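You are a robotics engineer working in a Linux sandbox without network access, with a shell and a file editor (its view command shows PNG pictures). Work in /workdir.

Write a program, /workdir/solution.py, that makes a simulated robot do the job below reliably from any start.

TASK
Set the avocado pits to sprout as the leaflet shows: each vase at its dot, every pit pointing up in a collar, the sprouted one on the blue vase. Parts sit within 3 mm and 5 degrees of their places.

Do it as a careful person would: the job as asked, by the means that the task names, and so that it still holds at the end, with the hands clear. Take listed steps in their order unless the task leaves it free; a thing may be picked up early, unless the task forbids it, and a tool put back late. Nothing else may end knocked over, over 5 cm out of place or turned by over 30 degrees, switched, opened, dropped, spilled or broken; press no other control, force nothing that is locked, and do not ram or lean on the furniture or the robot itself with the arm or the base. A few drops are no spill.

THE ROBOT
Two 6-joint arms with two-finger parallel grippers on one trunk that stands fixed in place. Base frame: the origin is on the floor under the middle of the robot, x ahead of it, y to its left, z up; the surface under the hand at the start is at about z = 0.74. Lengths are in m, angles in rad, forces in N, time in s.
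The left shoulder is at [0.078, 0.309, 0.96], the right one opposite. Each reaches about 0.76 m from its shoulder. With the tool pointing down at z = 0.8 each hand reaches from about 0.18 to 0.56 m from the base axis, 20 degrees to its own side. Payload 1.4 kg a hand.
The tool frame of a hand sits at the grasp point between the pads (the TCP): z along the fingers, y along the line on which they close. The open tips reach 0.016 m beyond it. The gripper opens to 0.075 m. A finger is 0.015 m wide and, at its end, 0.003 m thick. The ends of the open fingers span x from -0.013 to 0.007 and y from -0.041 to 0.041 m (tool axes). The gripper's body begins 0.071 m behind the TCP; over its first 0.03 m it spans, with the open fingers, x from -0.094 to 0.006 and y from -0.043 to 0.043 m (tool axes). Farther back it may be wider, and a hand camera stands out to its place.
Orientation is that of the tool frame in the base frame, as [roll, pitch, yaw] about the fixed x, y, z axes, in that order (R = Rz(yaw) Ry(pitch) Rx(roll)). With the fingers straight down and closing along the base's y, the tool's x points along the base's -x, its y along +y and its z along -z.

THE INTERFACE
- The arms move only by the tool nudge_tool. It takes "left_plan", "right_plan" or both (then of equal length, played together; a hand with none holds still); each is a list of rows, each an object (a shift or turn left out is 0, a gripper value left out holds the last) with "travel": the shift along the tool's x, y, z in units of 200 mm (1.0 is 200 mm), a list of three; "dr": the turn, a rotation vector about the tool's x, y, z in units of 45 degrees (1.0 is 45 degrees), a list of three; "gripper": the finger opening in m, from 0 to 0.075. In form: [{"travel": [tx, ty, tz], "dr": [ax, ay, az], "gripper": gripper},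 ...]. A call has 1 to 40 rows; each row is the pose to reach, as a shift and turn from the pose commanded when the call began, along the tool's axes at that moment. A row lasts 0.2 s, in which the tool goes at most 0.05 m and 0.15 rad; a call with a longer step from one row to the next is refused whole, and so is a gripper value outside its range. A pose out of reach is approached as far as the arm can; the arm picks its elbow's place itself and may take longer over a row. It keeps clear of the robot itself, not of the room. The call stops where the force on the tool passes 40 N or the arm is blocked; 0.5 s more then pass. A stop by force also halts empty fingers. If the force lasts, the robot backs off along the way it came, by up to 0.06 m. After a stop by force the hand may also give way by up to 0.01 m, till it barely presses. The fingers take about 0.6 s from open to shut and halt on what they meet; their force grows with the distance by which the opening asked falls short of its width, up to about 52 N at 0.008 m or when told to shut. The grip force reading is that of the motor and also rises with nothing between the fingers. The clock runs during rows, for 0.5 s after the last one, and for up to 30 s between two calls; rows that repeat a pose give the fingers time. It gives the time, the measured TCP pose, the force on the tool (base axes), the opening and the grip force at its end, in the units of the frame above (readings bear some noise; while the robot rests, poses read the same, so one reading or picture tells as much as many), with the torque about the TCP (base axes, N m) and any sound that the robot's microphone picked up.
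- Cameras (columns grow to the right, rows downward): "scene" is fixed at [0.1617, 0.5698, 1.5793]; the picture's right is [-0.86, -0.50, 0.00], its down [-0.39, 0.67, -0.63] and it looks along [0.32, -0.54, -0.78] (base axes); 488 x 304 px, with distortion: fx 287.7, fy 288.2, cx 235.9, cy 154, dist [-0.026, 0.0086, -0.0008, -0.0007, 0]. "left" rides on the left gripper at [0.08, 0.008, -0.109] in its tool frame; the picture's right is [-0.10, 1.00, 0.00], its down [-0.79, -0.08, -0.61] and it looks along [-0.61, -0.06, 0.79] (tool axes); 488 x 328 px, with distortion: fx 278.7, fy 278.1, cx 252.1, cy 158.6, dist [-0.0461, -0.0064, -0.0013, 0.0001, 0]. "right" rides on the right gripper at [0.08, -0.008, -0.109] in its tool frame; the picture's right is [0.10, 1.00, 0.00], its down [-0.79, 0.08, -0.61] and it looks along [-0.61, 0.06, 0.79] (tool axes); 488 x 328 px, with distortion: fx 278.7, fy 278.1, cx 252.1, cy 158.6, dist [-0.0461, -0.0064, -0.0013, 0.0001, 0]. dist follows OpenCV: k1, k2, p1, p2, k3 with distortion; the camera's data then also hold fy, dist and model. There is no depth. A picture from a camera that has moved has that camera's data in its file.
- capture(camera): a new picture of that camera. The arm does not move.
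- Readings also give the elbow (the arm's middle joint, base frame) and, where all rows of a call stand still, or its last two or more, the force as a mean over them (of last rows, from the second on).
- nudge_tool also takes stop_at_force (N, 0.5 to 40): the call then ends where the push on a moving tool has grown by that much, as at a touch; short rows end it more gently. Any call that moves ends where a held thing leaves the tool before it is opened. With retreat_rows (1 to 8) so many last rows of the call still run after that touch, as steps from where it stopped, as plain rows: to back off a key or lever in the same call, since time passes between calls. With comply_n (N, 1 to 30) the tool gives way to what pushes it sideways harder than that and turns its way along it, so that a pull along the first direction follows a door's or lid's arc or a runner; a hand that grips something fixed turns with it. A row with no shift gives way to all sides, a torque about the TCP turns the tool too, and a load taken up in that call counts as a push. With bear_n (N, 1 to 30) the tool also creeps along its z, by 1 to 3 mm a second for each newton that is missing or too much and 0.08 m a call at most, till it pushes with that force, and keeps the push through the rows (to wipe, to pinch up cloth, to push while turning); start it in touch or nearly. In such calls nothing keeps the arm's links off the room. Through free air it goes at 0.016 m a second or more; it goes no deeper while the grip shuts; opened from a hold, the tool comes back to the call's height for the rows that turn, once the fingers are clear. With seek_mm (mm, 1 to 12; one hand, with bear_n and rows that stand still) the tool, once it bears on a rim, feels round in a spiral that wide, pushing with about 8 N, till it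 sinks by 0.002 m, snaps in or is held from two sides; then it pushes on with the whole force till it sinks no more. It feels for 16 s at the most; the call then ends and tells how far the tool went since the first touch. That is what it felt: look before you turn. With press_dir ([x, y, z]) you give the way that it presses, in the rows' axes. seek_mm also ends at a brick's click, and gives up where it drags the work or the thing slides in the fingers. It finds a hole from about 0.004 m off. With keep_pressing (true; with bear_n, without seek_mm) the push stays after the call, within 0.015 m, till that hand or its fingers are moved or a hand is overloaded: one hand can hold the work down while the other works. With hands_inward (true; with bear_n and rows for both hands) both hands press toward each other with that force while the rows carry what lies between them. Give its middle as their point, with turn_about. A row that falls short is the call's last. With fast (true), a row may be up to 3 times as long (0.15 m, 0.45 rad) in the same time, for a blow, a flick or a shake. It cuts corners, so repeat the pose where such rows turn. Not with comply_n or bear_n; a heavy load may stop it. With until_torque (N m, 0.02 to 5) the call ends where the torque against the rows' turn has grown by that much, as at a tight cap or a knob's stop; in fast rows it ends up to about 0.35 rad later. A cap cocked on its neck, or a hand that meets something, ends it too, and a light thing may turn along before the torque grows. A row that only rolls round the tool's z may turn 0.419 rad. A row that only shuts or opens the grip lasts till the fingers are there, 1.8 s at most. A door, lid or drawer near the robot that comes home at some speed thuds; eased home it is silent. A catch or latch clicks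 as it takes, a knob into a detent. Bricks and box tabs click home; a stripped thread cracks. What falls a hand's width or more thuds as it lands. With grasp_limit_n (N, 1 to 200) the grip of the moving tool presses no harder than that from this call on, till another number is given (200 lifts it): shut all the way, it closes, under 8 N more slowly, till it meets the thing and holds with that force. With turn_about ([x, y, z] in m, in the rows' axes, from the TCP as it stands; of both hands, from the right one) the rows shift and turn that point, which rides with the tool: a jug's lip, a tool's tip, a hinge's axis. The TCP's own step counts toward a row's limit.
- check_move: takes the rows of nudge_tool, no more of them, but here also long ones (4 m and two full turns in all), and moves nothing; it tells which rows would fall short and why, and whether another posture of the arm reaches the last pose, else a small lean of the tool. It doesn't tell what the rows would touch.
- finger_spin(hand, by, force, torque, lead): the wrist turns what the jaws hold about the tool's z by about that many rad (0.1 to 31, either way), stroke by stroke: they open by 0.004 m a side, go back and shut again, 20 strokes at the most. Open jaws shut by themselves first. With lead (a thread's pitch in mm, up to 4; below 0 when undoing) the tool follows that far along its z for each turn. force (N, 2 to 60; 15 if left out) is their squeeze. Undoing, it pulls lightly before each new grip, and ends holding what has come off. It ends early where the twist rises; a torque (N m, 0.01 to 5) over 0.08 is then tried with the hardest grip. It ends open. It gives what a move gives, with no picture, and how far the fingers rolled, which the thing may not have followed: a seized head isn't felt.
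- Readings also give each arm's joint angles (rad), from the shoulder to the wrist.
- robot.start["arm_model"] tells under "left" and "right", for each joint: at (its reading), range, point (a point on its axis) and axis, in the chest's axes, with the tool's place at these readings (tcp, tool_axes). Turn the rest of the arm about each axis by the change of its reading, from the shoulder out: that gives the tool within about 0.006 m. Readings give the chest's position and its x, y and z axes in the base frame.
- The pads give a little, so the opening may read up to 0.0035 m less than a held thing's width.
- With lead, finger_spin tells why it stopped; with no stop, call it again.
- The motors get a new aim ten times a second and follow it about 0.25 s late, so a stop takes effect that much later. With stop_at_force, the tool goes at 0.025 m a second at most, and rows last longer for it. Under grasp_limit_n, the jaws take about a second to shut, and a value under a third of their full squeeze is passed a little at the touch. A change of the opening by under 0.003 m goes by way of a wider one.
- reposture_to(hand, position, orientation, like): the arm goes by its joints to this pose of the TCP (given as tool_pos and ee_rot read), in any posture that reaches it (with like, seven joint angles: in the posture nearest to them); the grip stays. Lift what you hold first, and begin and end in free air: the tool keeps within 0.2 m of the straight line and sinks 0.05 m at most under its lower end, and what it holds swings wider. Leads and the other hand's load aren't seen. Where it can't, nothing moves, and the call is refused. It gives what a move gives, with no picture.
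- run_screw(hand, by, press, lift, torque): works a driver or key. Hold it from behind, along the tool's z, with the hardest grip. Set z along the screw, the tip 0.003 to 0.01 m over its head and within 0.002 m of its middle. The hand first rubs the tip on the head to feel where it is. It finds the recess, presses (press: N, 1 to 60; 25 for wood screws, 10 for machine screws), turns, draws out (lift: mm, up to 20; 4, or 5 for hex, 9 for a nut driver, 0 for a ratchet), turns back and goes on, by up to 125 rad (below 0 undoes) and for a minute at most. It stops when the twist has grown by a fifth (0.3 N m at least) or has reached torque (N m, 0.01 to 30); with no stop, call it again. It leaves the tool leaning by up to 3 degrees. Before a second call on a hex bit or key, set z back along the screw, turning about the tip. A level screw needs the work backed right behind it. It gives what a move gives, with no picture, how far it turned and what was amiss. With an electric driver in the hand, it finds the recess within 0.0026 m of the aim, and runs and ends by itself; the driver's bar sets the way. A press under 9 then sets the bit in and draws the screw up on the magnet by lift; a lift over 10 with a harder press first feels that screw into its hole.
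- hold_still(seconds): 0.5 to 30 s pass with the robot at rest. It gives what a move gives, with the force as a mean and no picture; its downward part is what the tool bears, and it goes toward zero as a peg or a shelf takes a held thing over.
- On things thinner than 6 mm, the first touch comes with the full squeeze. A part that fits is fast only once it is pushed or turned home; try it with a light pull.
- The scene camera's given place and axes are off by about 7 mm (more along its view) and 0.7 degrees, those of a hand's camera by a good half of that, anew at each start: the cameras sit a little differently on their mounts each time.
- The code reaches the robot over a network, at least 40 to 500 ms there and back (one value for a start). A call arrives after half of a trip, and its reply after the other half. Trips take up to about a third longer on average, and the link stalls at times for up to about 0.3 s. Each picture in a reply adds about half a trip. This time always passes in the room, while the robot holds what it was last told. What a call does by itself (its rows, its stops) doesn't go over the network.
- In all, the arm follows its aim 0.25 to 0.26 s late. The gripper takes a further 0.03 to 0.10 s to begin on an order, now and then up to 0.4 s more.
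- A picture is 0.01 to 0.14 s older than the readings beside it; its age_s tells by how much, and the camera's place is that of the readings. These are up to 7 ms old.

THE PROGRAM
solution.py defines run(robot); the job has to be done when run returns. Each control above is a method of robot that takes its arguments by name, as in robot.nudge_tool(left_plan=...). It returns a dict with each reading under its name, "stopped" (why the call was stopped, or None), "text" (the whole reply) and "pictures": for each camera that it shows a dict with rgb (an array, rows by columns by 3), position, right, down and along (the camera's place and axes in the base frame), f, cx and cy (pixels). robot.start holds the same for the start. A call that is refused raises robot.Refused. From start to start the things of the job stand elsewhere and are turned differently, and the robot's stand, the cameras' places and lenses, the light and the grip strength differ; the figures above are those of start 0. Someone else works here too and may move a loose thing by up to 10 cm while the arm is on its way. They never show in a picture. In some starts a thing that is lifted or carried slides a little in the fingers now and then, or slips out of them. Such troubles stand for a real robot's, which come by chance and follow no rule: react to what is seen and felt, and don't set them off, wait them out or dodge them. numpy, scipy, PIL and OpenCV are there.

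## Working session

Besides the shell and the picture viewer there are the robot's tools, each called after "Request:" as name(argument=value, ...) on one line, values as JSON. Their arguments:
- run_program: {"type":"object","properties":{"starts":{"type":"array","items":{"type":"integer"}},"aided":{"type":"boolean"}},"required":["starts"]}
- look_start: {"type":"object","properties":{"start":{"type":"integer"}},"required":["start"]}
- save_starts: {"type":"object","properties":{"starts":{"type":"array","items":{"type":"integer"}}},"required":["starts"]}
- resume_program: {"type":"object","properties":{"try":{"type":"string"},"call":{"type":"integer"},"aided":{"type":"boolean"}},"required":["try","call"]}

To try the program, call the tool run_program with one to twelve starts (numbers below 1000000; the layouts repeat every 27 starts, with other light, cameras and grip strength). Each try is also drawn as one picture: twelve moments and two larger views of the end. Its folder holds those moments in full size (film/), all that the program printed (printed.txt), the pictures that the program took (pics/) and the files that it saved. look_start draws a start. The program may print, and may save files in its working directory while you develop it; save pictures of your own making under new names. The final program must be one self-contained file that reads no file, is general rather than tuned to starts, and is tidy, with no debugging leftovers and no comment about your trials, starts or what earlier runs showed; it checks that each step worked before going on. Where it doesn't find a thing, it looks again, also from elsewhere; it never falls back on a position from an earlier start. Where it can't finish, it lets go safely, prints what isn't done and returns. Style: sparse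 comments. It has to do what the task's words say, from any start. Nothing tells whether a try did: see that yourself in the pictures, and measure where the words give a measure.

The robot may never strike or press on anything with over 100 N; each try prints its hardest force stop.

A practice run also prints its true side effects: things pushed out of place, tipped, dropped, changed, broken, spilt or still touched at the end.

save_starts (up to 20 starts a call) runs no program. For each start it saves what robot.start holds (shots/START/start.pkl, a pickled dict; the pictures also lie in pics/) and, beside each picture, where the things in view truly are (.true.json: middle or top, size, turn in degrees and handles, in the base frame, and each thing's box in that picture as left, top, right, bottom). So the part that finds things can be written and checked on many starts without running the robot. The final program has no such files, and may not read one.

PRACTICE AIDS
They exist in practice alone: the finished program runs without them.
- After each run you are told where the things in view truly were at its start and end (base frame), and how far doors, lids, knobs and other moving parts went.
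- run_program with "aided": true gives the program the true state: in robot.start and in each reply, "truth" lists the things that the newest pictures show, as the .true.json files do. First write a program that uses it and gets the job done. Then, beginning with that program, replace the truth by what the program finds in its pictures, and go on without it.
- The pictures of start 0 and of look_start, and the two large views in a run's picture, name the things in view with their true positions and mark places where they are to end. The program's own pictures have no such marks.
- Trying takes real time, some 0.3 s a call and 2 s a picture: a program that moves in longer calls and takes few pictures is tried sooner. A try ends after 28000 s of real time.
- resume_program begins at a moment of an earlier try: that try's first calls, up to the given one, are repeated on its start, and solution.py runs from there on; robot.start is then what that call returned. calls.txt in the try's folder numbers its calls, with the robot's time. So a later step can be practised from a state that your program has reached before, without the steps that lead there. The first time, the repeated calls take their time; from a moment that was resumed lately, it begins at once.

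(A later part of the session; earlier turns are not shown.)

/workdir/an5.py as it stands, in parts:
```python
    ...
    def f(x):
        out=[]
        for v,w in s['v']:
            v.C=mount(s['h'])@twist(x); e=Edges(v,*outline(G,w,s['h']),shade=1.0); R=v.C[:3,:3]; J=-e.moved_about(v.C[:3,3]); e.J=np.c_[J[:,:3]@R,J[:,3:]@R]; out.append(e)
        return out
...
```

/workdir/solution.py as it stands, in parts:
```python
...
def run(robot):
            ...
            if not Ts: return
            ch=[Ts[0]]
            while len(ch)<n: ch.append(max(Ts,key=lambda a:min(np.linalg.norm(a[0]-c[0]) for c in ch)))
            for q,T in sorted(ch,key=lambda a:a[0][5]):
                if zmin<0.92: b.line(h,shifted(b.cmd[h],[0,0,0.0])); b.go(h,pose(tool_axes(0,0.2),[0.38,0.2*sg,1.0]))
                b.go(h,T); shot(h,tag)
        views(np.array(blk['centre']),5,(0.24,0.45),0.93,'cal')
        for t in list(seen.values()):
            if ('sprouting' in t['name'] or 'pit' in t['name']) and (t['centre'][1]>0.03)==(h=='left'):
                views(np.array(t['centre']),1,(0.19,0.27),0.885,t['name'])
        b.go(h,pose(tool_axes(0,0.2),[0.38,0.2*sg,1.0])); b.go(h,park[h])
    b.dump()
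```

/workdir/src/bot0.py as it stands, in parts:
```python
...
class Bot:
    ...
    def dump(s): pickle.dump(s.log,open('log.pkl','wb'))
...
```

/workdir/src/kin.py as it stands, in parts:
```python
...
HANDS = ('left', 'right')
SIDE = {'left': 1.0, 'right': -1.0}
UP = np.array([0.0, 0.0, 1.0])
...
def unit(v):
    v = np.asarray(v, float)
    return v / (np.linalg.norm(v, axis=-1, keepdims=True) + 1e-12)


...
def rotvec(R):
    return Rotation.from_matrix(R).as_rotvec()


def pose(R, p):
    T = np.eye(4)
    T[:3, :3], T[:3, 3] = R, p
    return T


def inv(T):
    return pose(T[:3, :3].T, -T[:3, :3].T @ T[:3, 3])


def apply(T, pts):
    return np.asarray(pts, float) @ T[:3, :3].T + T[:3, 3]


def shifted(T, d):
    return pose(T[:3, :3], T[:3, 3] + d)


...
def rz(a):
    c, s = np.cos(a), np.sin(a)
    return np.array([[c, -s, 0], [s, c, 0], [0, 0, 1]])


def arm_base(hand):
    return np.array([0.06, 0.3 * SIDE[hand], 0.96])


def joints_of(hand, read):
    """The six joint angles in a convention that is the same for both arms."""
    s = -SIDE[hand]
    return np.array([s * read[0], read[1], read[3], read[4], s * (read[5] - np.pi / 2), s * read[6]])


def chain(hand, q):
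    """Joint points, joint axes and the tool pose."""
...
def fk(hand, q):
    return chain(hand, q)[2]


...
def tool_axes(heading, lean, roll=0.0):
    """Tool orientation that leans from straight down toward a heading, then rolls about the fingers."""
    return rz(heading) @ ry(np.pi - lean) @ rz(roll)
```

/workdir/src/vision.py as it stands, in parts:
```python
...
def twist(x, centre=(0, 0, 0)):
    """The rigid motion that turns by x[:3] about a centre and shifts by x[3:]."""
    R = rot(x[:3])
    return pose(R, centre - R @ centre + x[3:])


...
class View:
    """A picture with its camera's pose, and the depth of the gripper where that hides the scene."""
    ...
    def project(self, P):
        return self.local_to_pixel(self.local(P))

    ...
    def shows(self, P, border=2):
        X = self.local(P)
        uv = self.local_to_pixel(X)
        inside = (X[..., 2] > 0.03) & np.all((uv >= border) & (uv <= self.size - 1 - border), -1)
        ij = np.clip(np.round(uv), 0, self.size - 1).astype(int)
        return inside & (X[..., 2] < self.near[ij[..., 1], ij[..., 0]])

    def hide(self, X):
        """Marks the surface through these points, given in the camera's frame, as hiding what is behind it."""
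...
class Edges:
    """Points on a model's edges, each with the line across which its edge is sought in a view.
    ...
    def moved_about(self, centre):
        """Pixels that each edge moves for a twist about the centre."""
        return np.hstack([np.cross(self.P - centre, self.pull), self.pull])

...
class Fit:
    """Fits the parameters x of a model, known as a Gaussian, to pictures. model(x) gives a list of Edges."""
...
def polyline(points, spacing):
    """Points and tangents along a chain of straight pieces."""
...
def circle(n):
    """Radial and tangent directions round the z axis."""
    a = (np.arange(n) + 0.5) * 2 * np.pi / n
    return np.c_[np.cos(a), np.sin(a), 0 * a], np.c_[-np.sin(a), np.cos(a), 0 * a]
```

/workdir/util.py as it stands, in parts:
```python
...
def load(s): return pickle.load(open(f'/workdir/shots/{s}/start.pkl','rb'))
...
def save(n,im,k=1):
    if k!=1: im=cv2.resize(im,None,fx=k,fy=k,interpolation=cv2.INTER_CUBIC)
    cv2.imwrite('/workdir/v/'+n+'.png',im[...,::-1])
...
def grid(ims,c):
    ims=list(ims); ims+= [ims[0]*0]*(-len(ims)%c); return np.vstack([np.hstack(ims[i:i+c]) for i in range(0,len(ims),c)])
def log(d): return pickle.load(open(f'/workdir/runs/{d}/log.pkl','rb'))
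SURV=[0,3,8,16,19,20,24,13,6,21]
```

```bash
cd /workdir
cat > src/shapes.py <<'E'
from scipy.ndimage import distance_transform_edt, map_coordinates
from vision import *

TABLE_Z, BOARD_Z, BLOCK_Z = 0.740, 0.752, 0.782
BOARD_SIZE, BLOCK_SIZE = np.array([0.66, 0.30, 0.012]), np.array([0.29, 0.084, 0.03])
SOCKET_PITCH, SOCKET_RADIUS, SOCKET_DEPTH = 0.095, 0.0244, 0.015
OPEN = 0.075

# A finger by its height along the tool's z: its back edge's x and its thickness.
FINGER_Z = np.array([-0.055, -0.046, -0.033, -0.020, -0.013, 0.0, 0.016])
FINGER_BACK = np.array([-0.094, -0.094, -0.060, -0.038, -0.029, -0.016, -0.001])
FINGER_THICK = np.array([0.024, 0.021, 0.015, 0.010, 0.007, 0.005, 0.003])
FINGER_FRONT = 0.008


def nominal_mount(hand):
    s = SIDE[hand]
    z = unit([-0.608, -0.0597 * s, 0.7917])
    x = np.array([-0.0977 * s, 0.9952, 0.0])
    x = unit(x - z * (x @ z))
    return pose(np.c_[x, np.cross(z, x), z], [0.08, 0.008 * s, -0.109])


def finger_outline(width):
    """The fingers' edges that the hand camera sees against the room, in the tool frame."""
    pieces = [([(7.9, 1.3, 16), (8.2, 6.5, -13.5), (8.2, 19.2, -44)], 1)]
    if width > 0.03:
        pieces.append(([(0, -0.7, 15), (-14.7, -0.8, 0), (-32.9, 0.4, -20)], -1))
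    out = []
    for side in (1, -1):
        for points, facing in pieces:
            P, tangent = polyline((np.array(points) / 1000 + [0, width / 2, 0]) * [1, side, 1], 0.0025)
            out.append((P, tangent, np.tile([0.0, side * facing, 0.0], (len(P), 1))))
        tip = [[0.0065, side * (width / 2 + 0.0005), 0.016]] * 2
        out.append((np.array(tip), np.array([[0, 1.0, 0]] * 2), np.array([UP] * 2)))
    return [np.vstack(column) for column in zip(*out)]


def finger_skin(spacing):
    """Points on the inner, front and outer faces of the finger on the +y side, when shut."""
    P = []
    for z in np.append(np.arange(FINGER_Z[0], FINGER_Z[-1], spacing), FINGER_Z[-1]):
        back, thick = np.interp(z, FINGER_Z, FINGER_BACK), np.interp(z, FINGER_Z, FINGER_THICK)
        ring = [(back, 0, z), (FINGER_FRONT, 0, z), (FINGER_FRONT, thick, z), (back, 0.8 * thick, z)]
        P += [polyline(ring, spacing)[0], ring]
    return np.vstack(P)


FINE_FINGER = finger_skin(0.001)
PALM_FACE = np.array([(x, y, z) for y in np.arange(-0.05, 0.05, 0.0007) for x, z in
                      [(0.006, z) for z in np.arange(-0.09, -0.053, 0.0007)] +
                      [(x, -0.055) for x in np.arange(-0.012, 0.006, 0.0007)]])
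FINGER_ROOT = np.array([(x, y, z) for y in np.arange(0, 0.025, 0.0007) for x, z in
                        [(x, -0.062) for x in np.arange(-0.05, 0.008, 0.0007)] +
                        [(0.008, z) for z in np.arange(-0.062, -0.04, 0.0007)]])


def gripper_skin(width):
    finger = np.vstack([FINE_FINGER, FINGER_ROOT]) + [0, width / 2, 0]
    return np.vstack([finger, finger * [1, -1, 1], PALM_FACE])


class Box:
    def __init__(self, T, size):
        self.T, self.size = T, np.asarray(size, float)

    def distance(self, P):
        d = np.abs((P - self.T[:3, 3]) @ self.T[:3, :3]) - self.size / 2
        return np.linalg.norm(np.maximum(d, 0), axis=-1) + np.minimum(d.max(-1), 0)

    @property
    def centre(self):
        return self.T[:3, 3]

    @property
    def bound(self):
        return np.linalg.norm(self.size) / 2


class Slab(Box):
    """A flat box that lies level, placed by x, y and yaw."""

    def __init__(self, place, size, top):
        self.place = np.array(place, float)
        super().__init__(pose(rz(place[2]), [place[0], place[1], top - size[2] / 2]), size)

    def sides(self, trim, spacing):
        a, b, c = self.size / 2
        for normal, half, reach in [((1, 0, 0), b, a), ((-1, 0, 0), b, a), ((0, 1, 0), a, b), ((0, -1, 0), a, b)]:
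            middle, along = np.array(normal) * reach + c * UP, np.cross(UP, normal) * (half - trim)
            P, tangent = polyline(apply(self.T, [middle - along, middle + along]), spacing)
            yield P, tangent, np.tile(self.T[:3, :3] @ normal, (len(P), 1))


class Board(Slab):
    def __init__(self, place):
        super().__init__(place, BOARD_SIZE, BOARD_Z)

    def outline(self, eye):
        out = []
        for P, tangent, outward in self.sides(0.02, 0.012):
            facing = (eye - P[0]) @ outward[0] > 0
            out.append((P - facing * self.size[2] * UP, tangent, outward, np.ones(len(P))))
        return [np.concatenate(column) for column in zip(*out)]


class Block(Slab):
    """The vase block. Its x axis runs from the robot's right to its left."""

    def __init__(self, place):
        super().__init__(place, BLOCK_SIZE, BLOCK_Z)

    def socket(self, k):
        return apply(self.T, [k * SOCKET_PITCH, 0, self.size[2] / 2 - SOCKET_DEPTH])

    def distance(self, P):
        X = (P - self.T[:3, 3]) @ self.T[:3, :3]
        off = X[..., 0] - SOCKET_PITCH * np.clip(np.round(X[..., 0] / SOCKET_PITCH), -1, 1)
        hollow = np.minimum(SOCKET_RADIUS - np.hypot(off, X[..., 1]), X[..., 2] - self.size[2] / 2 + SOCKET_DEPTH)
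        return np.maximum(super().distance(P), hollow)

    def outline(self, eye):
        out = [(P, tangent, outward, np.zeros(len(P))) for P, tangent, outward in self.sides(0.003, 0.007)]
        radial, tangent = circle(32)
        for k in (-1, 0, 1):
            out.append((self.socket(k) + SOCKET_DEPTH * UP + SOCKET_RADIUS * radial, tangent, radial, np.ones(32)))
        return [np.concatenate(column) for column in zip(*out)]


SIGHT_STEPS = np.concatenate([np.arange(0.002, 0.07, 0.002), np.arange(0.07, 0.4, 0.008)])


def in_sight(P, eye, solids, margin=0.0):
    """Which points the eye sees past the solids."""
    way = unit(eye - P)
    free = np.ones(len(P), bool)
    for solid in solids:
        to = solid.centre - P
        near = np.flatnonzero(free & (np.linalg.norm(np.cross(to, way), axis=1) < solid.bound + 0.003))
        if len(near):
            far = np.minimum(SIGHT_STEPS, np.linalg.norm(eye - P[near], axis=1, keepdims=True))
            depth = solid.distance(P[near, None] + far[..., None] * way[near, None])
            free[near] = np.all(depth > np.minimum(margin, 0.1 * far - 0.0006), axis=1)
    return free


def slab_edges(view, slab, others):
    eye = view.C[:3, 3]
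    P, tangent, outward, shade = slab.outline(eye)
    free = in_sight(P, eye, others, 0.002)
    return Edges(view, P[free], tangent[free], outward[free], shade[free])
E
cat > src/calib.py <<'E'
from shapes import *

MOUNT_SD = np.array([0.006, 0.006, 0.006, 0.003, 0.003, 0.006])
# An arm's errors: its foot's twist, the joints' zeros, their sag under load, the waist's play, the flange's twist.
FOOT, ZERO, SAG, PLAY, FLANGE = slice(0, 6), slice(6, 12), slice(12, 16), 16, slice(17, 23)
ERROR_SD = np.array([0.008] * 3 + [0.004] * 3 + [0.012] * 5 + [0.02] + [0.0007, 0.0007, 0.004, 0.004] + [0.001] +
                    [0.02] * 3 + [0.003] * 3)
ERROR_MEAN = np.zeros(23)
ERROR_MEAN[SAG], ERROR_MEAN[PLAY] = [0.0007, 0.0005, 0.006, 0.006], -0.002
SLOP_SD = np.array([0.0008] * 3 + [0.0003] * 3)


def gravity_torques(hand, q):
    points, axes, T = chain(hand, q)
    masses = np.array([0, 1.3, 1.0, 0.45, 0.35, 0.7])
    places = np.vstack([(points[:-1] + points[1:]) / 2, apply(T, [-0.04, 0, -0.1])])
    return np.array([np.cross(masses[j:] @ (places[j:] - points[j]), -9.8 * UP) @ axes[j] for j in range(1, 5)])


def true_tool(hand, errors, q, swing=0.0):
    """Where the tool really is at the joint readings q; swing is the way that the waist last turned."""
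    bent = q + errors[ZERO]
    bent[1:5] += errors[SAG] * gravity_torques(hand, q)
    bent[0] += errors[PLAY] * swing
    return twist(errors[FOOT], arm_base(hand)) @ fk(hand, bent) @ twist(errors[FLANGE])


def find_mount(hand, shots):
    """The camera's pose on the tool, from the fingers' outlines in (picture, opening) pairs."""
    views = [(View(pic, np.eye(4)), width) for pic, width in shots]

    def model(x):
        out = []
        for view, width in views:
            view.C = nominal_mount(hand) @ twist(x)
            e = Edges(view, *finger_outline(width), shade=1.0)
            e.J = -e.moved_about(view.C[:3, 3]) @ np.kron(np.eye(2), view.C[:3, :3])
            out.append(e)
        return out

    fit = max((Fit(model, np.zeros(6), np.diag(MOUNT_SD ** 2)) for _ in range(3)), key=lambda f: f.support)
    return nominal_mount(hand) @ twist(fit.x), fit.support


class Calibration:
    """Both arms' errors, estimated together with the places of the board and the block."""

    def __init__(self, mounts, board, block):
        self.mounts = mounts
        self.x = np.concatenate([ERROR_MEAN, ERROR_MEAN, board, block])
        self.cov = np.diag(np.concatenate([ERROR_SD, ERROR_SD, [0.015, 0.015, 0.04] * 2]) ** 2)

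    @staticmethod
    def span(hand):
        return slice(0, 23) if hand == 'left' else slice(23, 46)

    def errors(self, hand):
        return self.x[self.span(hand)]

    def camera_jacobian(self, hand, errors, q, swing):
        def camera(e):
            return true_tool(hand, e, q, swing) @ self.mounts[hand]

        C = camera(errors)
        moved = [camera(errors + 1e-5 * e) for e in np.eye(23)]
        return C, np.array([np.append(rotvec(M[:3, :3] @ C[:3, :3].T), M[:3, 3] - C[:3, 3]) for M in moved]).T / 1e-5

    def fit(self, hand, view, q, swing, others=()):
        span = self.span(hand)
        prior = np.append(self.x, np.zeros(6))
        cov = np.diag(np.append(np.zeros(52), SLOP_SD ** 2))
        cov[:52, :52] = self.cov
        A = self.camera_jacobian(hand, self.errors(hand), q, swing)[1]

        def model(x):
            C = true_tool(hand, x[span], q, swing) @ self.mounts[hand]
            view.C = twist(x[52:], C[:3, 3]) @ C
            board, block = Board(x[46:49]), Block(x[49:52])
            out = [slab_edges(view, board, [block, *others]), slab_edges(view, block, others)]
            for e, slab, at in zip(out, (board, block), (46, 49)):
                e.J = np.zeros((len(e.P), 58))
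                e.J[:, 52:] = -e.moved_about(C[:3, 3])
                e.J[:, span] = e.J[:, 52:] @ A
                e.J[:, at:at + 3] = e.moved_about(slab.centre)[:, [3, 4, 2]]
            return out

        best = None
        for _ in range(4):
            fit = Fit(model, prior, cov)
            if best is None or fit.support > best.support:
                best = fit
            if best.support > 0.72:
                break
        model(best.x)
        return best

    def accept(self, fit):
        self.x, self.cov = fit.x[:52], fit.cov[:52, :52]
E
cat > an6.py <<'E'
from util import *
from calib import *
import time
def things(L):
    out={}
    for l in L:
        for t in l['truth']:
            if 'size' in t: out[(t['name'],tuple(t['centre']))]=t
    return list(out.values())
def build(s,verbose=True,ncal=99):
    L=log(f'007_start{s}'); TR=things(L); M={}
    for h in HANDS:
        M[h],sup=find_mount(h,[(l['pic'],l['last'][h+'_width']) for l in L if l['cam']==h and l['tag'] in('open','park','over')])
    blk=[t for t in TR if 'block' in t['name']][0]; sp=[t for t in TR if 'sprouted' in t['name']][0]
    yaw=np.radians(sp['yaw']); bc=np.array(sp['centre'][:2])-rz(yaw)[:2,:2]@[0.21,0.081]
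    cal=Calibration(M,[*bc,yaw+np.pi],[*blk['centre'][:2],np.radians(blk['yaw']%180)])
    V=[]; prev={}; n={h:0 for h in HANDS}
    for l in L:
        h=l['cam']
        if h=='scene': continue
        q=joints_of(h,l['last'][h+'_joint angles']); sw=np.sign(q[0]-prev.get(h,q[0])) if l['tag'] in('cal','over') else 0; prev[h]=q[0]
        v=View(l['pic'],np.eye(4)); v.hide(apply(inv(M[h]),gripper_skin(l['last'][h+'_width']))); v.q,v.sw,v.h,v.tag,v.last=q,sw,h,l['tag'],l['last']; V.append(v)
    for v in sorted([v for v in V if v.tag in('over','cal')],key=lambda v:v.tag!='over')+[v for v in V if v.tag not in('over','cal')]:
        C0=true_tool(v.h,cal.errors(v.h),v.q,v.sw)@M[v.h]; f=cal.fit(v.h,v,v.q,v.sw); v.fit=f; D=inv(C0)@v.C
        if verbose: print('  ',v.h[0],v.tag[:6],f.count,'%.2f'%f.support,'%.2fdeg %.1fmm'%(np.degrees(np.linalg.norm(rotvec(D[:3,:3]))),1e3*np.linalg.norm(D[:3,3])),end=';')
        if f.support>.45 and v.tag in('over','cal'): cal.accept(f)
        if v.tag not in('over','cal') and f.support<.45: v.C=C0
    print('\n',s,'block err',(cal.x[49:51]-blk['centre'][:2])*1e3,np.degrees(cal.x[51])-blk['yaw']%180,'board',(cal.x[46:48]-bc)*1e3)
    return cal,V,TR
if __name__=='__main__':
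    E=[]; D={}
    for s in SURV:
        cal,V,TR=build(s,s in(0,8)); E+=[cal.errors(h) for h in HANDS]
        for v in V:
            if hasattr(v.fit,'edges'): pass
        D[s]=(cal,V,TR)
        print('   min support',np.sort([v.fit.support for v in V if v.tag in('over','cal')]))
    E=np.array(E); k=np.array([57.3]*3+[1e3]*3+[57.3]*14+[1e3]*3); print(E.mean(0)*k,'\n',E.std(0)*k)
    for s in D:
        for v in D[s][1]: del v.fit
        pickle.dump(D[s],open(f'/workdir/v/cal{s}.pkl','wb'))
E
time python3 an6.py
```

```text
   l over 68 0.89 3.18deg 2.7mm;   r over 76 0.78 1.15deg 6.1mm;   l cal 234 0.87 2.58deg 9.5mm;   l cal 230 0.91 0.12deg 1.6mm;   l cal 258 0.89 1.43deg 7.8mm;   l cal 205 0.88 0.15deg 1.4mm;   l cal 239 0.90 0.23deg 1.3mm;   r cal 187 0.90 0.25deg 2.0mm;   r cal 222 0.89 0.17deg 1.3mm;   r cal 235 0.86 0.20deg 2.3mm;   r cal 234 0.90 0.20deg 0.6mm;   r cal 233 0.84 0.32deg 1.0mm;   l open 107 0.87 0.18deg 1.1mm;   l park 172 0.87 0.15deg 1.1mm;   r open 126 0.65 0.38deg 1.3mm;   r park 184 0.78 0.41deg 0.8mm;   l orange 121 0.96 0.15deg 1.2mm;   l white  184 0.93 0.16deg 2.0mm;   l green  144 0.86 0.27deg 0.5mm;   r plain  71 0.80 0.10deg 1.0mm;   r plain  76 0.73 0.14deg 0.8mm;   r sprout 78 0.87 0.12deg 0.4mm;
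 0 block err [-0.44  3.26] -0.17161251288455048 board [-1.7   2.39]
   min support [0.78 0.84 0.86 0.87 0.88 0.89 0.89 0.89 0.9  0.9  0.9  0.91]

 3 block err [-1.81 -0.76] 0.42566352200364577 board [-2.12 -2.03]
   min support [0.85 0.86 0.88 0.88 0.89 0.91 0.91 0.92 0.93 0.93 0.93 0.94]
   l over 188 0.87 1.84deg 4.0mm;   r over 222 0.86 2.13deg 4.6mm;   l cal 192 0.89 1.28deg 4.2mm;   l cal 254 0.88 0.75deg 2.5mm;   l cal 187 0.86 0.25deg 2.0mm;   l cal 216 0.90 0.16deg 0.4mm;   l cal 252 0.84 0.20deg 1.0mm;   r cal 274 0.86 1.46deg 5.4mm;   r cal 229 0.87 0.16deg 4.2mm;   r cal 275 0.83 0.23deg 1.2mm;   r cal 278 0.88 0.09deg 0.9mm;   r cal 250 0.89 0.07deg 0.6mm;   l open 178 0.75 0.61deg 1.6mm;   l park 252 0.85 0.62deg 2.1mm;   r open 79 0.85 0.19deg 1.0mm;   r park 104 0.85 0.26deg 0.9mm;   l orange 165 0.87 0.36deg 1.4mm;   l green  128 0.82 0.14deg 1.2mm;   r plain  83 0.58 0.16deg 0.5mm;   r plain  52 0.74 0.10deg 1.3mm;   r white  203 0.87 0.05deg 1.1mm;   r sprout 95 0.87 0.15deg 2.3mm;
 8 block err [-3.51  0.88] 0.30194659742902275 board [-3.11 -1.28]
   min support [0.83 0.84 0.86 0.86 0.86 0.87 0.87 0.88 0.88 0.89 0.89 0.9 ]

 16 block err [4.96 6.36] 0.3036192188081799 board [4.08 6.27]
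   min support [0.86 0.87 0.87 0.88 0.88 0.89 0.9  0.91 0.91 0.92 0.92 0.93]

 19 block err [-0.37  6.4 ] 1.2881814024969884 board [-1.24  3.5 ]
   min support [0.79 0.83 0.85 0.87 0.88 0.88 0.88 0.89 0.9  0.9  0.91 0.94]

 20 block err [1.41 3.17] 0.35681462098193606 board [1.87 1.47]
   min support [0.85 0.86 0.9  0.9  0.9  0.91 0.91 0.92 0.93 0.93 0.93 0.94]

 24 block err [5.01 9.82] 1.3741140643244592 board [7.44 8.81]
   min support [0.82 0.85 0.86 0.88 0.91 0.91 0.91 0.92 0.93 0.93 0.95 0.95]

 13 block err [-0.1   6.66] 0.5025195399105229 board [-0.29  5.12]
   min support [0.84 0.84 0.85 0.87 0.87 0.89 0.9  0.9  0.9  0.9  0.92 0.94]

 6 block err [-6.35 -5.2 ] -0.6689305667642174 board [-8.45 -7.74]
   min support [0.74 0.76 0.78 0.81 0.81 0.81 0.83 0.85 0.87 0.91 0.92 0.92]

 21 block err [ 7.21 -1.13] 0.014875400176848075 board [ 7.28 -3.56]
   min support [0.76 0.79 0.79 0.79 0.81 0.83 0.85 0.86 0.86 0.86 0.87 0.88]
[-0.09 -0.34  0.08 -0.03 -0.15  0.38  0.19 -0.08 -0.22  0.11 -0.19  0.38  0.04  0.03  0.36  0.41 -0.1  -0.06 -0.33  0.34  0.64  0.37 -1.61] 
 [0.42 0.27 0.16 3.23 1.74 2.63 0.36 0.38 0.41 1.44 1.36 1.33 0.02 0.02 0.14 0.07 0.03 0.22 0.2  1.25 0.68 0.97 1.6 ]
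real	0m15.539s
user	0m20.505s
sys	0m1.281s
```

```bash
cd /workdir
sed -i 's/^ERROR_SD = .*/ERROR_SD = np.array([0.005] * 3 + [0.004] * 3 + [0.008] * 3 + [0.03] * 3 + [0.0005, 0.0005, 0.003, 0.003] + [0.001] +/; s/^                    \[0.02\] \* 3 + \[0.003\] \* 3)/                    [0.004] * 3 + [0.001] * 3)/' src/calib.py; python3 an6.py | grep -v over | tail -32 | grep -v -e '^$' -e 'min supp'; cat > an7.py <<'E'
from util import *
from calib import *
def getcal(s):
    cal,V,TR=pickle.load(open(f'/workdir/v/cal{s}.pkl','rb'))
    blk=[t for t in TR if 'block' in t['name']][0]; sp=[t for t in TR if 'sprouted' in t['name']][0]
    yaw=np.radians(sp['yaw']); bc=np.array(sp['centre'][:2])-rz(yaw)[:2,:2]@[0.21,0.081]
    da=(cal.x[48]-yaw-np.pi+cal.x[51]-np.radians(blk['yaw']%180))/2
    W=pose(rz(da),[*cal.x[49:51],0])@pose(np.eye(3),[-blk['centre'][0],-blk['centre'][1],0])
    for t in TR: t['p']=apply(W,t['centre'])
    return cal,V,TR
if __name__=='__main__':
  C=[]
  for s in SURV:
    cal,V,TR=getcal(s)
    for v in V:
        for t in TR:
            if ('sprouting' in t['name'] or 'pit' in t['name']):
                d=v.C[:3,3]-t['p']; el=np.degrees(np.arcsin(unit(d)[2])); 
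                if v.shows(t['p']+np.array([[0,0,.04],[0,0,-.02],[0,.03,0],[0,-.03,0]]),5).all(): C.append((t['name'].split()[0],t['tilt'],el,np.linalg.norm(d),v,t))
  ims=[]
  for name in ['orange','green','blue','white','plain','sprouted']:
    for el,_,v,t in sorted([(c[2]+150*c[3],i,c[4],c[5]) for i,c in enumerate(C) if c[0]==name and c[1]<2])[:2]:
        d=unit(v.C[:3,3]-t['p']); u=unit(np.cross(UP,d)); w=np.cross(d,u); k=.0003
        U,Z=np.meshgrid(np.arange(-.045,.045,k),np.arange(.065,-.065,-k)); uv=v.project(t['p']+U[...,None]*u+Z[...,None]*w).astype(np.float32)
        im=cv2.remap(v.rgb,uv,None,cv2.INTER_CUBIC); im=np.clip(255*(np.maximum(im,0)/255.)**.7,0,255).astype(np.uint8); cv2.putText(im,'%d'%np.degrees(np.arcsin(d[2])),(3,15),0,.5,(255,0,255)); ims.append(im)
  save('a',grid(ims,6))
E
python3 an7.py
```

```text
 0 block err [-0.06  2.16] -0.2953920924079938 board [-1.4   1.59]
 3 block err [-1.47 -0.23] 0.3882400844723577 board [-1.74 -1.48]
 8 block err [-3.12  2.86] 0.3622766293498074 board [-2.63  0.69]
 16 block err [5.98 6.63] 0.260204869549824 board [5.08 6.77]
 19 block err [0.79 5.38] 1.0614531042689777 board [-0.24  2.64]
 20 block err [2.31 3.98] 0.3761399958374625 board [2.82 2.26]
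 24 block err [6.16 9.19] 1.1724694705365266 board [8.18 8.18]
 13 block err [0.43 5.37] 0.28058393450062624 board [-0.08  3.97]
 6 block err [-7.12 -5.81] -0.6175234701727419 board [-9.42 -8.38]
 21 block err [7.58 0.88] 0.2634883606702232 board [ 7.6  -1.78]
[-0.09 -0.3   0.06 -0.07 -0.16  1.83  0.15 -0.05 -0.14 -0.08 -0.21  0.71  0.04  0.03  0.4   0.39 -0.1  -0.06 -0.26  0.01  0.39  0.09 -0.66] 
 [0.35 0.21 0.13 4.57 2.22 1.68 0.32 0.23 0.26 1.82 1.39 2.54 0.02 0.01 0.09 0.05 0.02 0.13 0.17 0.05 0.55 0.44 0.57]
```

View /workdir/v/a.png

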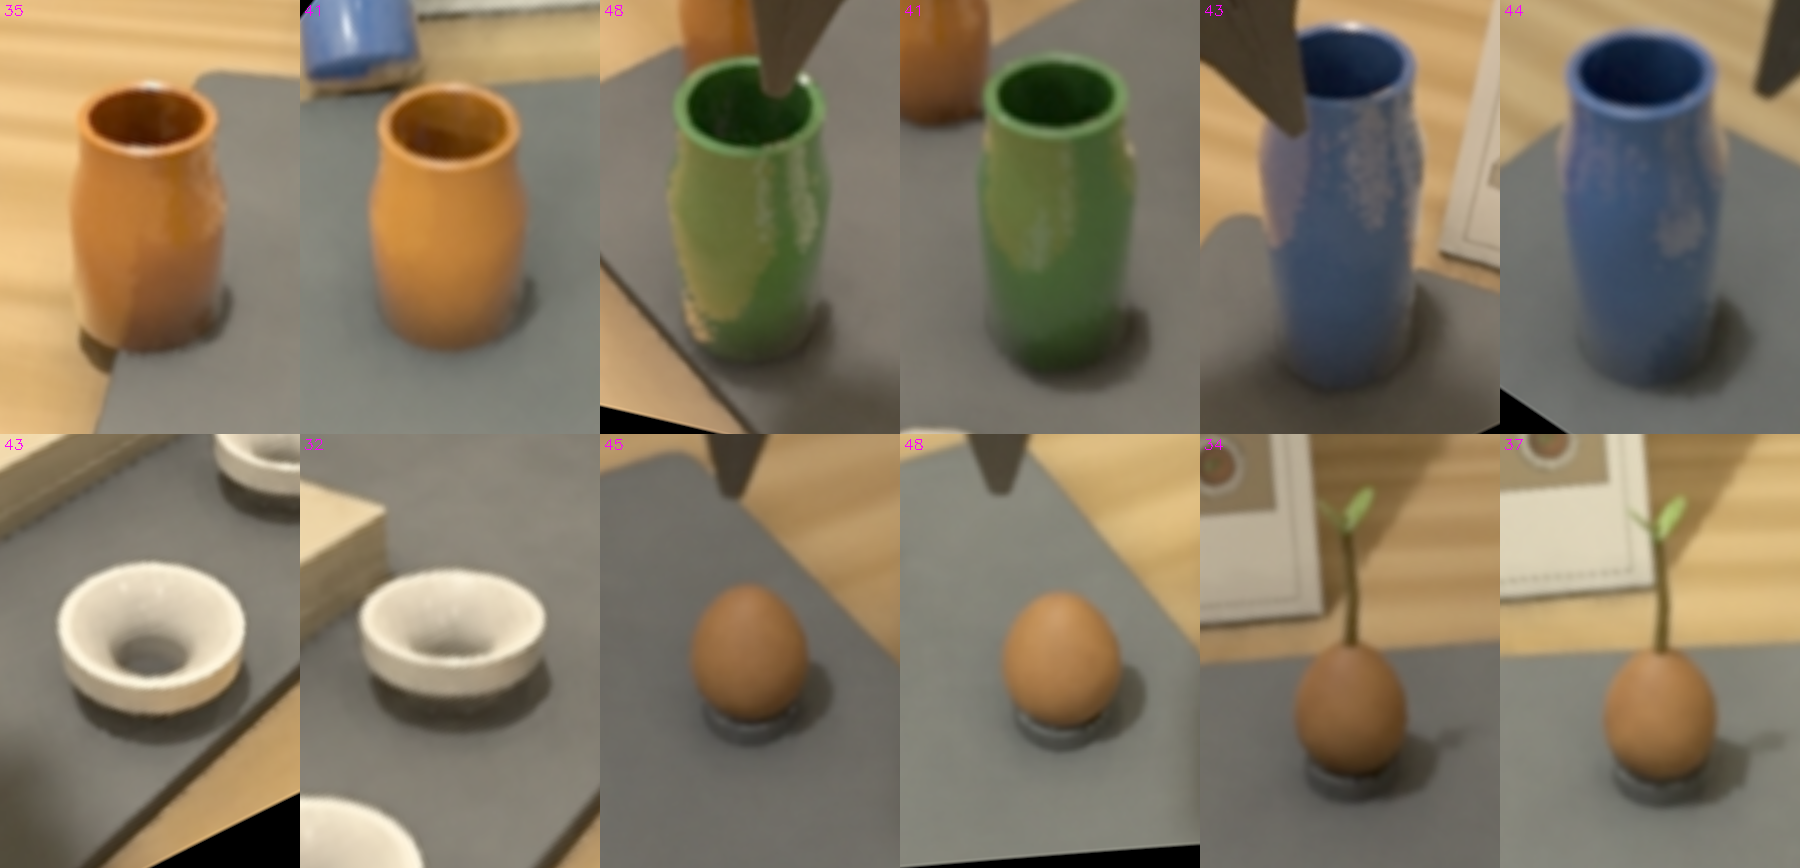

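```bash
cd /workdir; cat > src/arm.py <<'E'
from calib import *


class Arm:
    """One arm, moved in terms of where its tool really is."""

    def __init__(self, robot, hand):
        self.robot, self.hand = robot, hand
        self.errors, self.mount = ERROR_MEAN.copy(), nominal_mount(hand)
        self.swing, self.stopped = 0.0, None
        self.note(robot.start)
        self.aim = self.read

    def note(self, reply):
        hand = self.hand
        self.q = joints_of(hand, reply[hand + '_joint angles'])
        self.read = pose(Rotation.from_euler('xyz', reply[hand + '_ee_rot']).as_matrix(), reply[hand + '_tool_pos'])
        exact = ik(hand, self.read)
        if exact is not None and np.abs(exact - self.q).max() < 0.002:
            self.q = (self.q + exact) / 2
        self.width, self.squeeze = reply[hand + '_width'], reply[hand + '_grasp_force']
        self.force = np.array(reply.get(hand + '_mean force', reply[hand + '_contact_force']))

    def tool_at(self, q):
        return true_tool(self.hand, self.errors, q, self.swing)

    @property
    def tool(self):
        return self.tool_at(self.q)

    def joints_for(self, T):
        """The joint readings at which the tool really is at T, or None."""
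        q = ik(self.hand, T)
        for _ in range(3):
            if q is None:
                return None
            q = ik(self.hand, fk(self.hand, q) @ inv(self.tool_at(q)) @ T)
        return q

    def send(self, aims, opening=None, **options):
        """Plays a list of commanded poses; False if the robot stopped on the way."""
        before = self.q[0]
        for first in range(0, len(aims), 40):
            rows = []
            for T in aims[first:first + 40]:
                D = inv(self.aim) @ T
                rows.append({'travel': (D[:3, 3] / 0.2).tolist(), 'dr': (rotvec(D[:3, :3]) / (np.pi / 4)).tolist()})
                if opening is not None:
                    rows[-1]['gripper'] = float(opening)
            reply = self.robot.nudge_tool(**{self.hand + '_plan': rows}, **options)
            self.reply = reply
            self.note(reply)
            self.stopped = reply['stopped']
            self.aim = self.read if self.stopped else T
            if abs(self.q[0] - before) > 0.004:
                self.swing, before = np.sign(self.q[0] - before), self.q[0]
            if self.stopped:
                return False
        return True

    def travel(self, route, pace=1.0, **options):
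        """Goes through a list of joint readings."""
        start = ik(self.hand, self.aim)
        route = np.array([self.q if start is None else start, *route])
        aims = []
        for a, b in zip(route[:-1], route[1:]):
            A, B = fk(self.hand, a), fk(self.hand, b)
            length = max(np.abs(b - a).max() / 0.075, np.linalg.norm(B[:3, 3] - A[:3, 3]) / 0.025,
                         np.linalg.norm(rotvec(A[:3, :3].T @ B[:3, :3])) / 0.075)
            n = int(length / pace) + 2
            while True:
                part = [fk(self.hand, a + (b - a) * (1 - np.cos(np.pi * k / n)) / 2) for k in range(n + 1)]
                steps = [inv(S) @ T for S, T in zip(part[:-1], part[1:])]
                if all(np.linalg.norm(D[:3, 3]) < 0.045 and np.linalg.norm(rotvec(D[:3, :3])) < 0.14 for D in steps):
                    break
                n += 2
            aims += part[1:]
        return self.send(aims + aims[-1:], **options)

    def glide(self, aim, step=0.008, **options):
        """Goes straight to a commanded pose."""
        A = self.aim
        turn, shift = rotvec(A[:3, :3].T @ aim[:3, :3]), aim[:3, 3] - A[:3, 3]
        n = int(max(np.linalg.norm(shift) / step, np.linalg.norm(turn) / 0.05)) + 1
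        aims = [pose(A[:3, :3] @ rot(turn * k / n), A[:3, 3] + shift * k / n) for k in range(1, n + 1)]
        return self.send(aims + [aim], **options)

    def move(self, T, **options):
        """Takes the tool straight to T, allowing for the way that it now trails its command."""
        return self.glide(self.aim @ inv(self.tool) @ T, **options)

    def grip(self, opening, **options):
        return self.send([self.aim] * 3, opening, **options)

    def look(self):
        pic = self.robot.capture(camera=self.hand)['pictures'][self.hand]
        view = View(pic, self.tool @ self.mount)
        view.hide(apply(inv(self.mount), gripper_skin(self.width)))
        view.pic, view.hand, view.q, view.swing, view.width = pic, self.hand, self.q, self.swing, self.width
        return view
E
cat > src/exp.py <<'E'
from arm import *
import pickle
np.set_printoptions(precision=2,suppress=True,linewidth=200)
class Rec:
    def __init__(s,r): s.r=r; s.start=r.start; s.Refused=r.Refused; s.truth=r.start.get('truth')
    def capture(s,**k):
        x=s.r.capture(**k); s.truth=x.get('truth'); return x
    def __getattr__(s,n): return getattr(s.r,n)
def look(h,target,dist,az,el,roll):
    d=np.array([np.cos(az)*np.cos(el),np.sin(az)*np.cos(el),-np.sin(el)])
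    R=rot(d*roll)@rz(az)@ry(np.pi-(np.pi/2-el-np.radians(22)))
    return pose(R,target-d*dist-R@[0.08,0.008*SIDE[h],-0.109])
def low(h,T): return apply(T,[[0,.04,.016],[0,-.04,.016],[.085,0,-.118],[-.1,.06,-.046],[-.1,-.06,-.046]])
park={'left':pose(tool_axes(0.3,0),[0.24,0.45,1.02]),'right':pose(tool_axes(-0.1,0),[0.25,-0.40,1.02])}
def setup(robot,board,block):
    A={h:Arm(robot,h) for h in HANDS}; rng=np.random.default_rng(0)
    for h,a in A.items():
        a.travel([ik(h,park[h])]); v=a.look(); a.grip(0.004); w=a.look(); a.mount,s=find_mount(h,[(v.pic,v.width),(w.pic,w.width)])
    cal=Calibration({h:a.mount for h,a in A.items()},board,block)
    for h,a in A.items():
        sg=SIDE[h]; Ts=[]
        for k in range(1500):
            T=look(h,np.array([*block[:2],.78]),rng.uniform(.24,.45),rng.uniform(-1.3,1.3)-0.3*sg,rng.uniform(0.35,1.4),rng.uniform(-.7,.7))
            q=ik(h,T); P=low(h,T)
            if q is None or q[2]<0.45 or P[:,2].min()<.93 or P[:,0].max()>block[0]+0.1 or P[:,0].min()<0.22 or (P[:,1]*sg).min()<-0.12: continue
            Ts.append(q)
        ch=[Ts[0]]
        while len(ch)<5: ch.append(max(Ts,key=lambda a:min(np.linalg.norm(a-c) for c in ch)))
        for q in sorted(ch,key=lambda a:a[5]):
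            a.travel([q]); v=a.look(); f=cal.fit(h,v,v.q,v.swing); cal.accept(f)
        a.travel([ik(h,park[h])])
    for h,a in A.items(): a.errors=cal.errors(h)
    return A,cal
E
cat > solution.py <<'E'
import sys
sys.path.insert(0,'/workdir/src')
from exp import *
def run(robot):
    robot=Rec(robot); LOG=[]
    A,cal=setup(robot,[.509,.061,np.radians(89.3)],[.539,.061,np.radians(89.3)])
    W=pose(rz(cal.x[51]-np.radians(89.3)),[*cal.x[49:51],0])@pose(np.eye(3),[-.539,-.061,0]); print(cal.x[46:]*1e3)
    def shot(a,tag,who=None):
        v=a.look(); LOG.append((tag,v,robot.truth,{h:b.tool for h,b in A.items()}))
        if who: print('   ',tag,[(t['centre'],t['tilt']) for t in robot.truth if who in t['name']])
    def say(a,tag): print(tag,a.stopped,'lag',(a.read-a.aim)[:3,3]*1e3,'tool',a.tool[:3,3]*1e3,'F',a.force,'w',a.width,a.squeeze)
    L,R=A['left'],A['right']
    try:
        for lean,p in [(0,[.45,.2]),(0.8,[.62,.25])]:
            T=pose(tool_axes(-0.2,lean),[*p,.80]); L.travel([L.joints_for(shifted(T,.15*UP))]); L.move(T) if lean==0 else L.move(shifted(T,.12*UP)); say(L,'above')
            if lean: break
            for k in range(3):
                T=shifted(T,[0,0,-.008]); L.move(T); print('  err',(L.tool-T)[:3,3]*1e3)
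            a0=L.aim; t0=L.tool
            for d in [.5,1,1.5,2,3,2,1,0,-1,-2,0]:
                L.glide(shifted(a0,[0,d/1e3,0])); print(d,(L.tool-t0)[:3,3]*1e3,end=';')
            for k in range(3):
                L.move(T); print('  err',(L.tool-T)[:3,3]*1e3)
            L.move(shifted(T,-.02*UP),step=.002,stop_at_force=3); say(L,'touch'); print(L.reply['text'][:150]); shot(L,'touch')
            L.glide(L.aim); say(L,'stay'); L.glide(shifted(L.aim,-.002*UP)); say(L,'2mm'); L.glide(shifted(L.aim,-.002*UP)); say(L,'4mm'); L.glide(shifted(L.aim,.1*UP)); say(L,'up')
        for a,b,who,p,z,lean,head,force in [(L,R,'orange',[.549,.345],.790,.75,0.1,20),(L,R,'collar',[.446,.038],.774,.6,-.5,15),(R,L,'plain',[.505,-.214],.777,.6,.1,10),(R,L,'sprouted',[.587,-.15],.777,.75,.45,10)]:
            if who=='orange': who,p,z,head='green',[.378,.271],.803,-.1
            G=pose(tool_axes(head,lean),apply(W,[*p,z]))@pose(np.eye(3),[0.003,0,0])
            a.travel([a.joints_for(shifted(G,.15*UP))],opening=OPEN); a.move(shifted(G,.06*UP)); shot(a,who+' pre'); a.move(shifted(G,.01*UP)); a.move(G); say(a,who); shot(a,who+' at',who)
            a.grip(0,grasp_limit_n=force); say(a,'shut'); shot(a,who+' shut',who); a.glide(shifted(a.aim,.05*UP)); say(a,'lift'); shot(a,who+' lift',who)
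            a.glide(shifted(a.aim,.1*UP)); sg=SIDE[a.hand]
            a.travel([a.joints_for(pose(tool_axes(0,lean),[.42,.1*sg,.94]))]); shot(a,who+' own',who)
            b.travel([b.joints_for(look(b.hand,np.array([.42,.1*sg,.93]),.24,1.0*sg,.15,0))]); shot(b,who+' other',who)
            b.travel([ik(b.hand,park[b.hand])])
            a.travel([a.joints_for(shifted(G,.12*UP))]); a.move(shifted(G,.01*UP)); a.move(shifted(G,.003*UP)); a.move(shifted(G,-.001*UP)); say(a,'down'); shot(a,who+' down',who); a.grip(OPEN); a.glide(shifted(a.aim,.08*UP)); shot(a,who+' left',who); a.glide(shifted(a.aim,.08*UP))
            a.travel([ik(a.hand,park[a.hand])])
    finally:
        pickle.dump((cal,LOG),open('log.pkl','wb'))
E
```

```text
(no output)
```

Request:
run_program(starts=[1], aided=true)

```text
start 1: the program ran to its end; ended at 342 s after 161 calls; force stops 0; side effects: none; picture: runs/008_start1/film.png
truly, at the start (base frame, m): stone vase block middle [0.539, 0.061, 0.767], turned -91.0 degrees; orange sprouting vase middle [0.549, 0.345, 0.787], turned -116.0 degrees; white pit collar middle [0.383, 0.157, 0.765], turned -3.0 degrees; plain avocado pit middle [0.426, -0.148, 0.781], turned -91.0 degrees; green sprouting vase middle [0.378, 0.271, 0.797], turned -34.0 degrees; white pit collar middle [0.446, 0.038, 0.765], turned -120.0 degrees; plain avocado pit middle [0.505, -0.214, 0.781], turned -91.0 degrees; blue sprouting vase middle [0.636, 0.34, 0.807], turned 8.0 degrees; white pit collar middle [0.34, -0.048, 0.754], turned 128.0 degrees; sprouted avocado pit middle [0.587, -0.15, 0.801], turned -91.0 degrees; short slate board middle [0.509, 0.061, 0.751], turned -91.0 degrees
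truly, at the end (base frame, m): stone vase block middle [0.539, 0.061, 0.767], turned -91.0 degrees; orange sprouting vase middle [0.549, 0.345, 0.787], turned -116.0 degrees; plain avocado pit middle [0.426, -0.148, 0.781], turned -91.0 degrees; green sprouting vase middle [0.38, 0.271, 0.797], turned -33.0 degrees; white pit collar middle [0.447, 0.037, 0.765], turned -120.0 degrees; plain avocado pit middle [0.504, -0.214, 0.781], turned -95.0 degrees; blue sprouting vase middle [0.636, 0.34, 0.807], turned 8.0 degrees; white pit collar middle [0.34, -0.048, 0.754], turned 128.0 degrees; sprouted avocado pit middle [0.588, -0.152, 0.801], turned -91.0 degrees
17 -1.02] tool [447.34  35.56 771.08] F [-0.29  0.39  0.26] w 0.0532 13.9
    collar shut [([0.383, 0.157, 0.765], 0), ([0.446, 0.037, 0.765], 0), ([0.34, -0.048, 0.754], 4)]
lift None lag [-1.1  -0.77 -0.82] tool [447.01  34.3  821.25] F [-0.2  0.8 -0.8] w 0.0532 13.4
    collar lift [([0.383, 0.157, 0.765], 0), ([0.446, 0.037, 0.815], 0), ([0.34, -0.048, 0.754], 4)]
    collar own [([0.383, 0.157, 0.765], 0), ([0.417, 0.101, 0.932], 0), ([0.34, -0.048, 0.754], 4)]
    collar other [([0.383, 0.157, 0.765], 0), ([0.417, 0.101, 0.933], 0), ([0.34, -0.048, 0.754], 4)]
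down None lag [-1.93  0.2  -0.2 ] tool [448.7   35.3  772.32] F [-2.1  0.7  0.3] w 0.0532 14.2
    collar down [([0.383, 0.157, 0.765], 0), ([0.447, 0.037, 0.766], 0), ([0.34, -0.048, 0.754], 4)]
    collar left [([0.383, 0.157, 0.765], 0), ([0.447, 0.037, 0.765], 0), ([0.34, -0.048, 0.754], 4)]
plain None lag [ 0.24 -2.26 -0.54] tool [ 503.38 -218.41  775.01] F [0.1 0.3 0.7] w 0.0748 0.0
    plain at [([0.426, -0.148, 0.781], 1), ([0.505, -0.214, 0.781], 1)]
shut None lag [ 0.44 -2.86 -1.44] tool [ 503.64 -219.4   774.32] F [ 0.06 -0.01  0.09] w 0.0342 12.0
    plain shut [([0.426, -0.148, 0.781], 1), ([0.504, -0.213, 0.782], 3)]
lift None lag [-0.56 -2.76 -2.64] tool [ 502.27 -218.45  822.94] F [-0.2 -0.9 -1.8] w 0.0342 12.3
    plain lift [([0.426, -0.148, 0.781], 1), ([0.503, -0.213, 0.83], 3)]
    plain own [([0.426, -0.148, 0.781], 1), ([0.421, -0.098, 0.945], 3)]
    plain other [([0.426, -0.148, 0.781], 1), ([0.421, -0.097, 0.945], 3)]
down None lag [ 4.26 -2.38  6.11] tool [ 506.22 -218.49  778.59] F [-6.5  0.6 14.3] w 0.0338 11.6
    plain down [([0.426, -0.148, 0.781], 1), ([0.507, -0.21, 0.788], 3)]
    plain left [([0.426, -0.148, 0.781], 1), ([0.504, -0.214, 0.781], 13)]
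sprouted None lag [ 0.95 -2.49 -1.45] tool [ 587.35 -155.91  775.67] F [-1.9 -0.5  0.6] w 0.075 0.0
    sprouted at [([0.587, -0.15, 0.801], 1)]
shut None lag [ 0.35 -2.49 -2.85] tool [ 586.59 -155.39  774.46] F [ 0.14  0.21 -0.14] w 0.0342 6.3
    sprouted shut [([0.586, -0.15, 0.802], 1)]
lift None lag [-0.05 -3.89 -3.55] tool [ 586.08 -156.82  823.51] F [ 0.3  0.3 -0.4] w 0.0342 6.6
    sprouted lift [([0.585, -0.15, 0.851], 1)]
    sprouted own [([0.421, -0.098, 0.965], 1)]
    sprouted other [([0.42, -0.098, 0.965], 1)]
down None lag [-0.14 -3.16 -0.84] tool [ 586.54 -155.93  774.37] F [-1.7  0.1 -0.7] w 0.034 6.0
    sprouted down [([0.585, -0.149, 0.802], 1)]
    sprouted left [([0.588, -0.152, 0.801], 6)]
```

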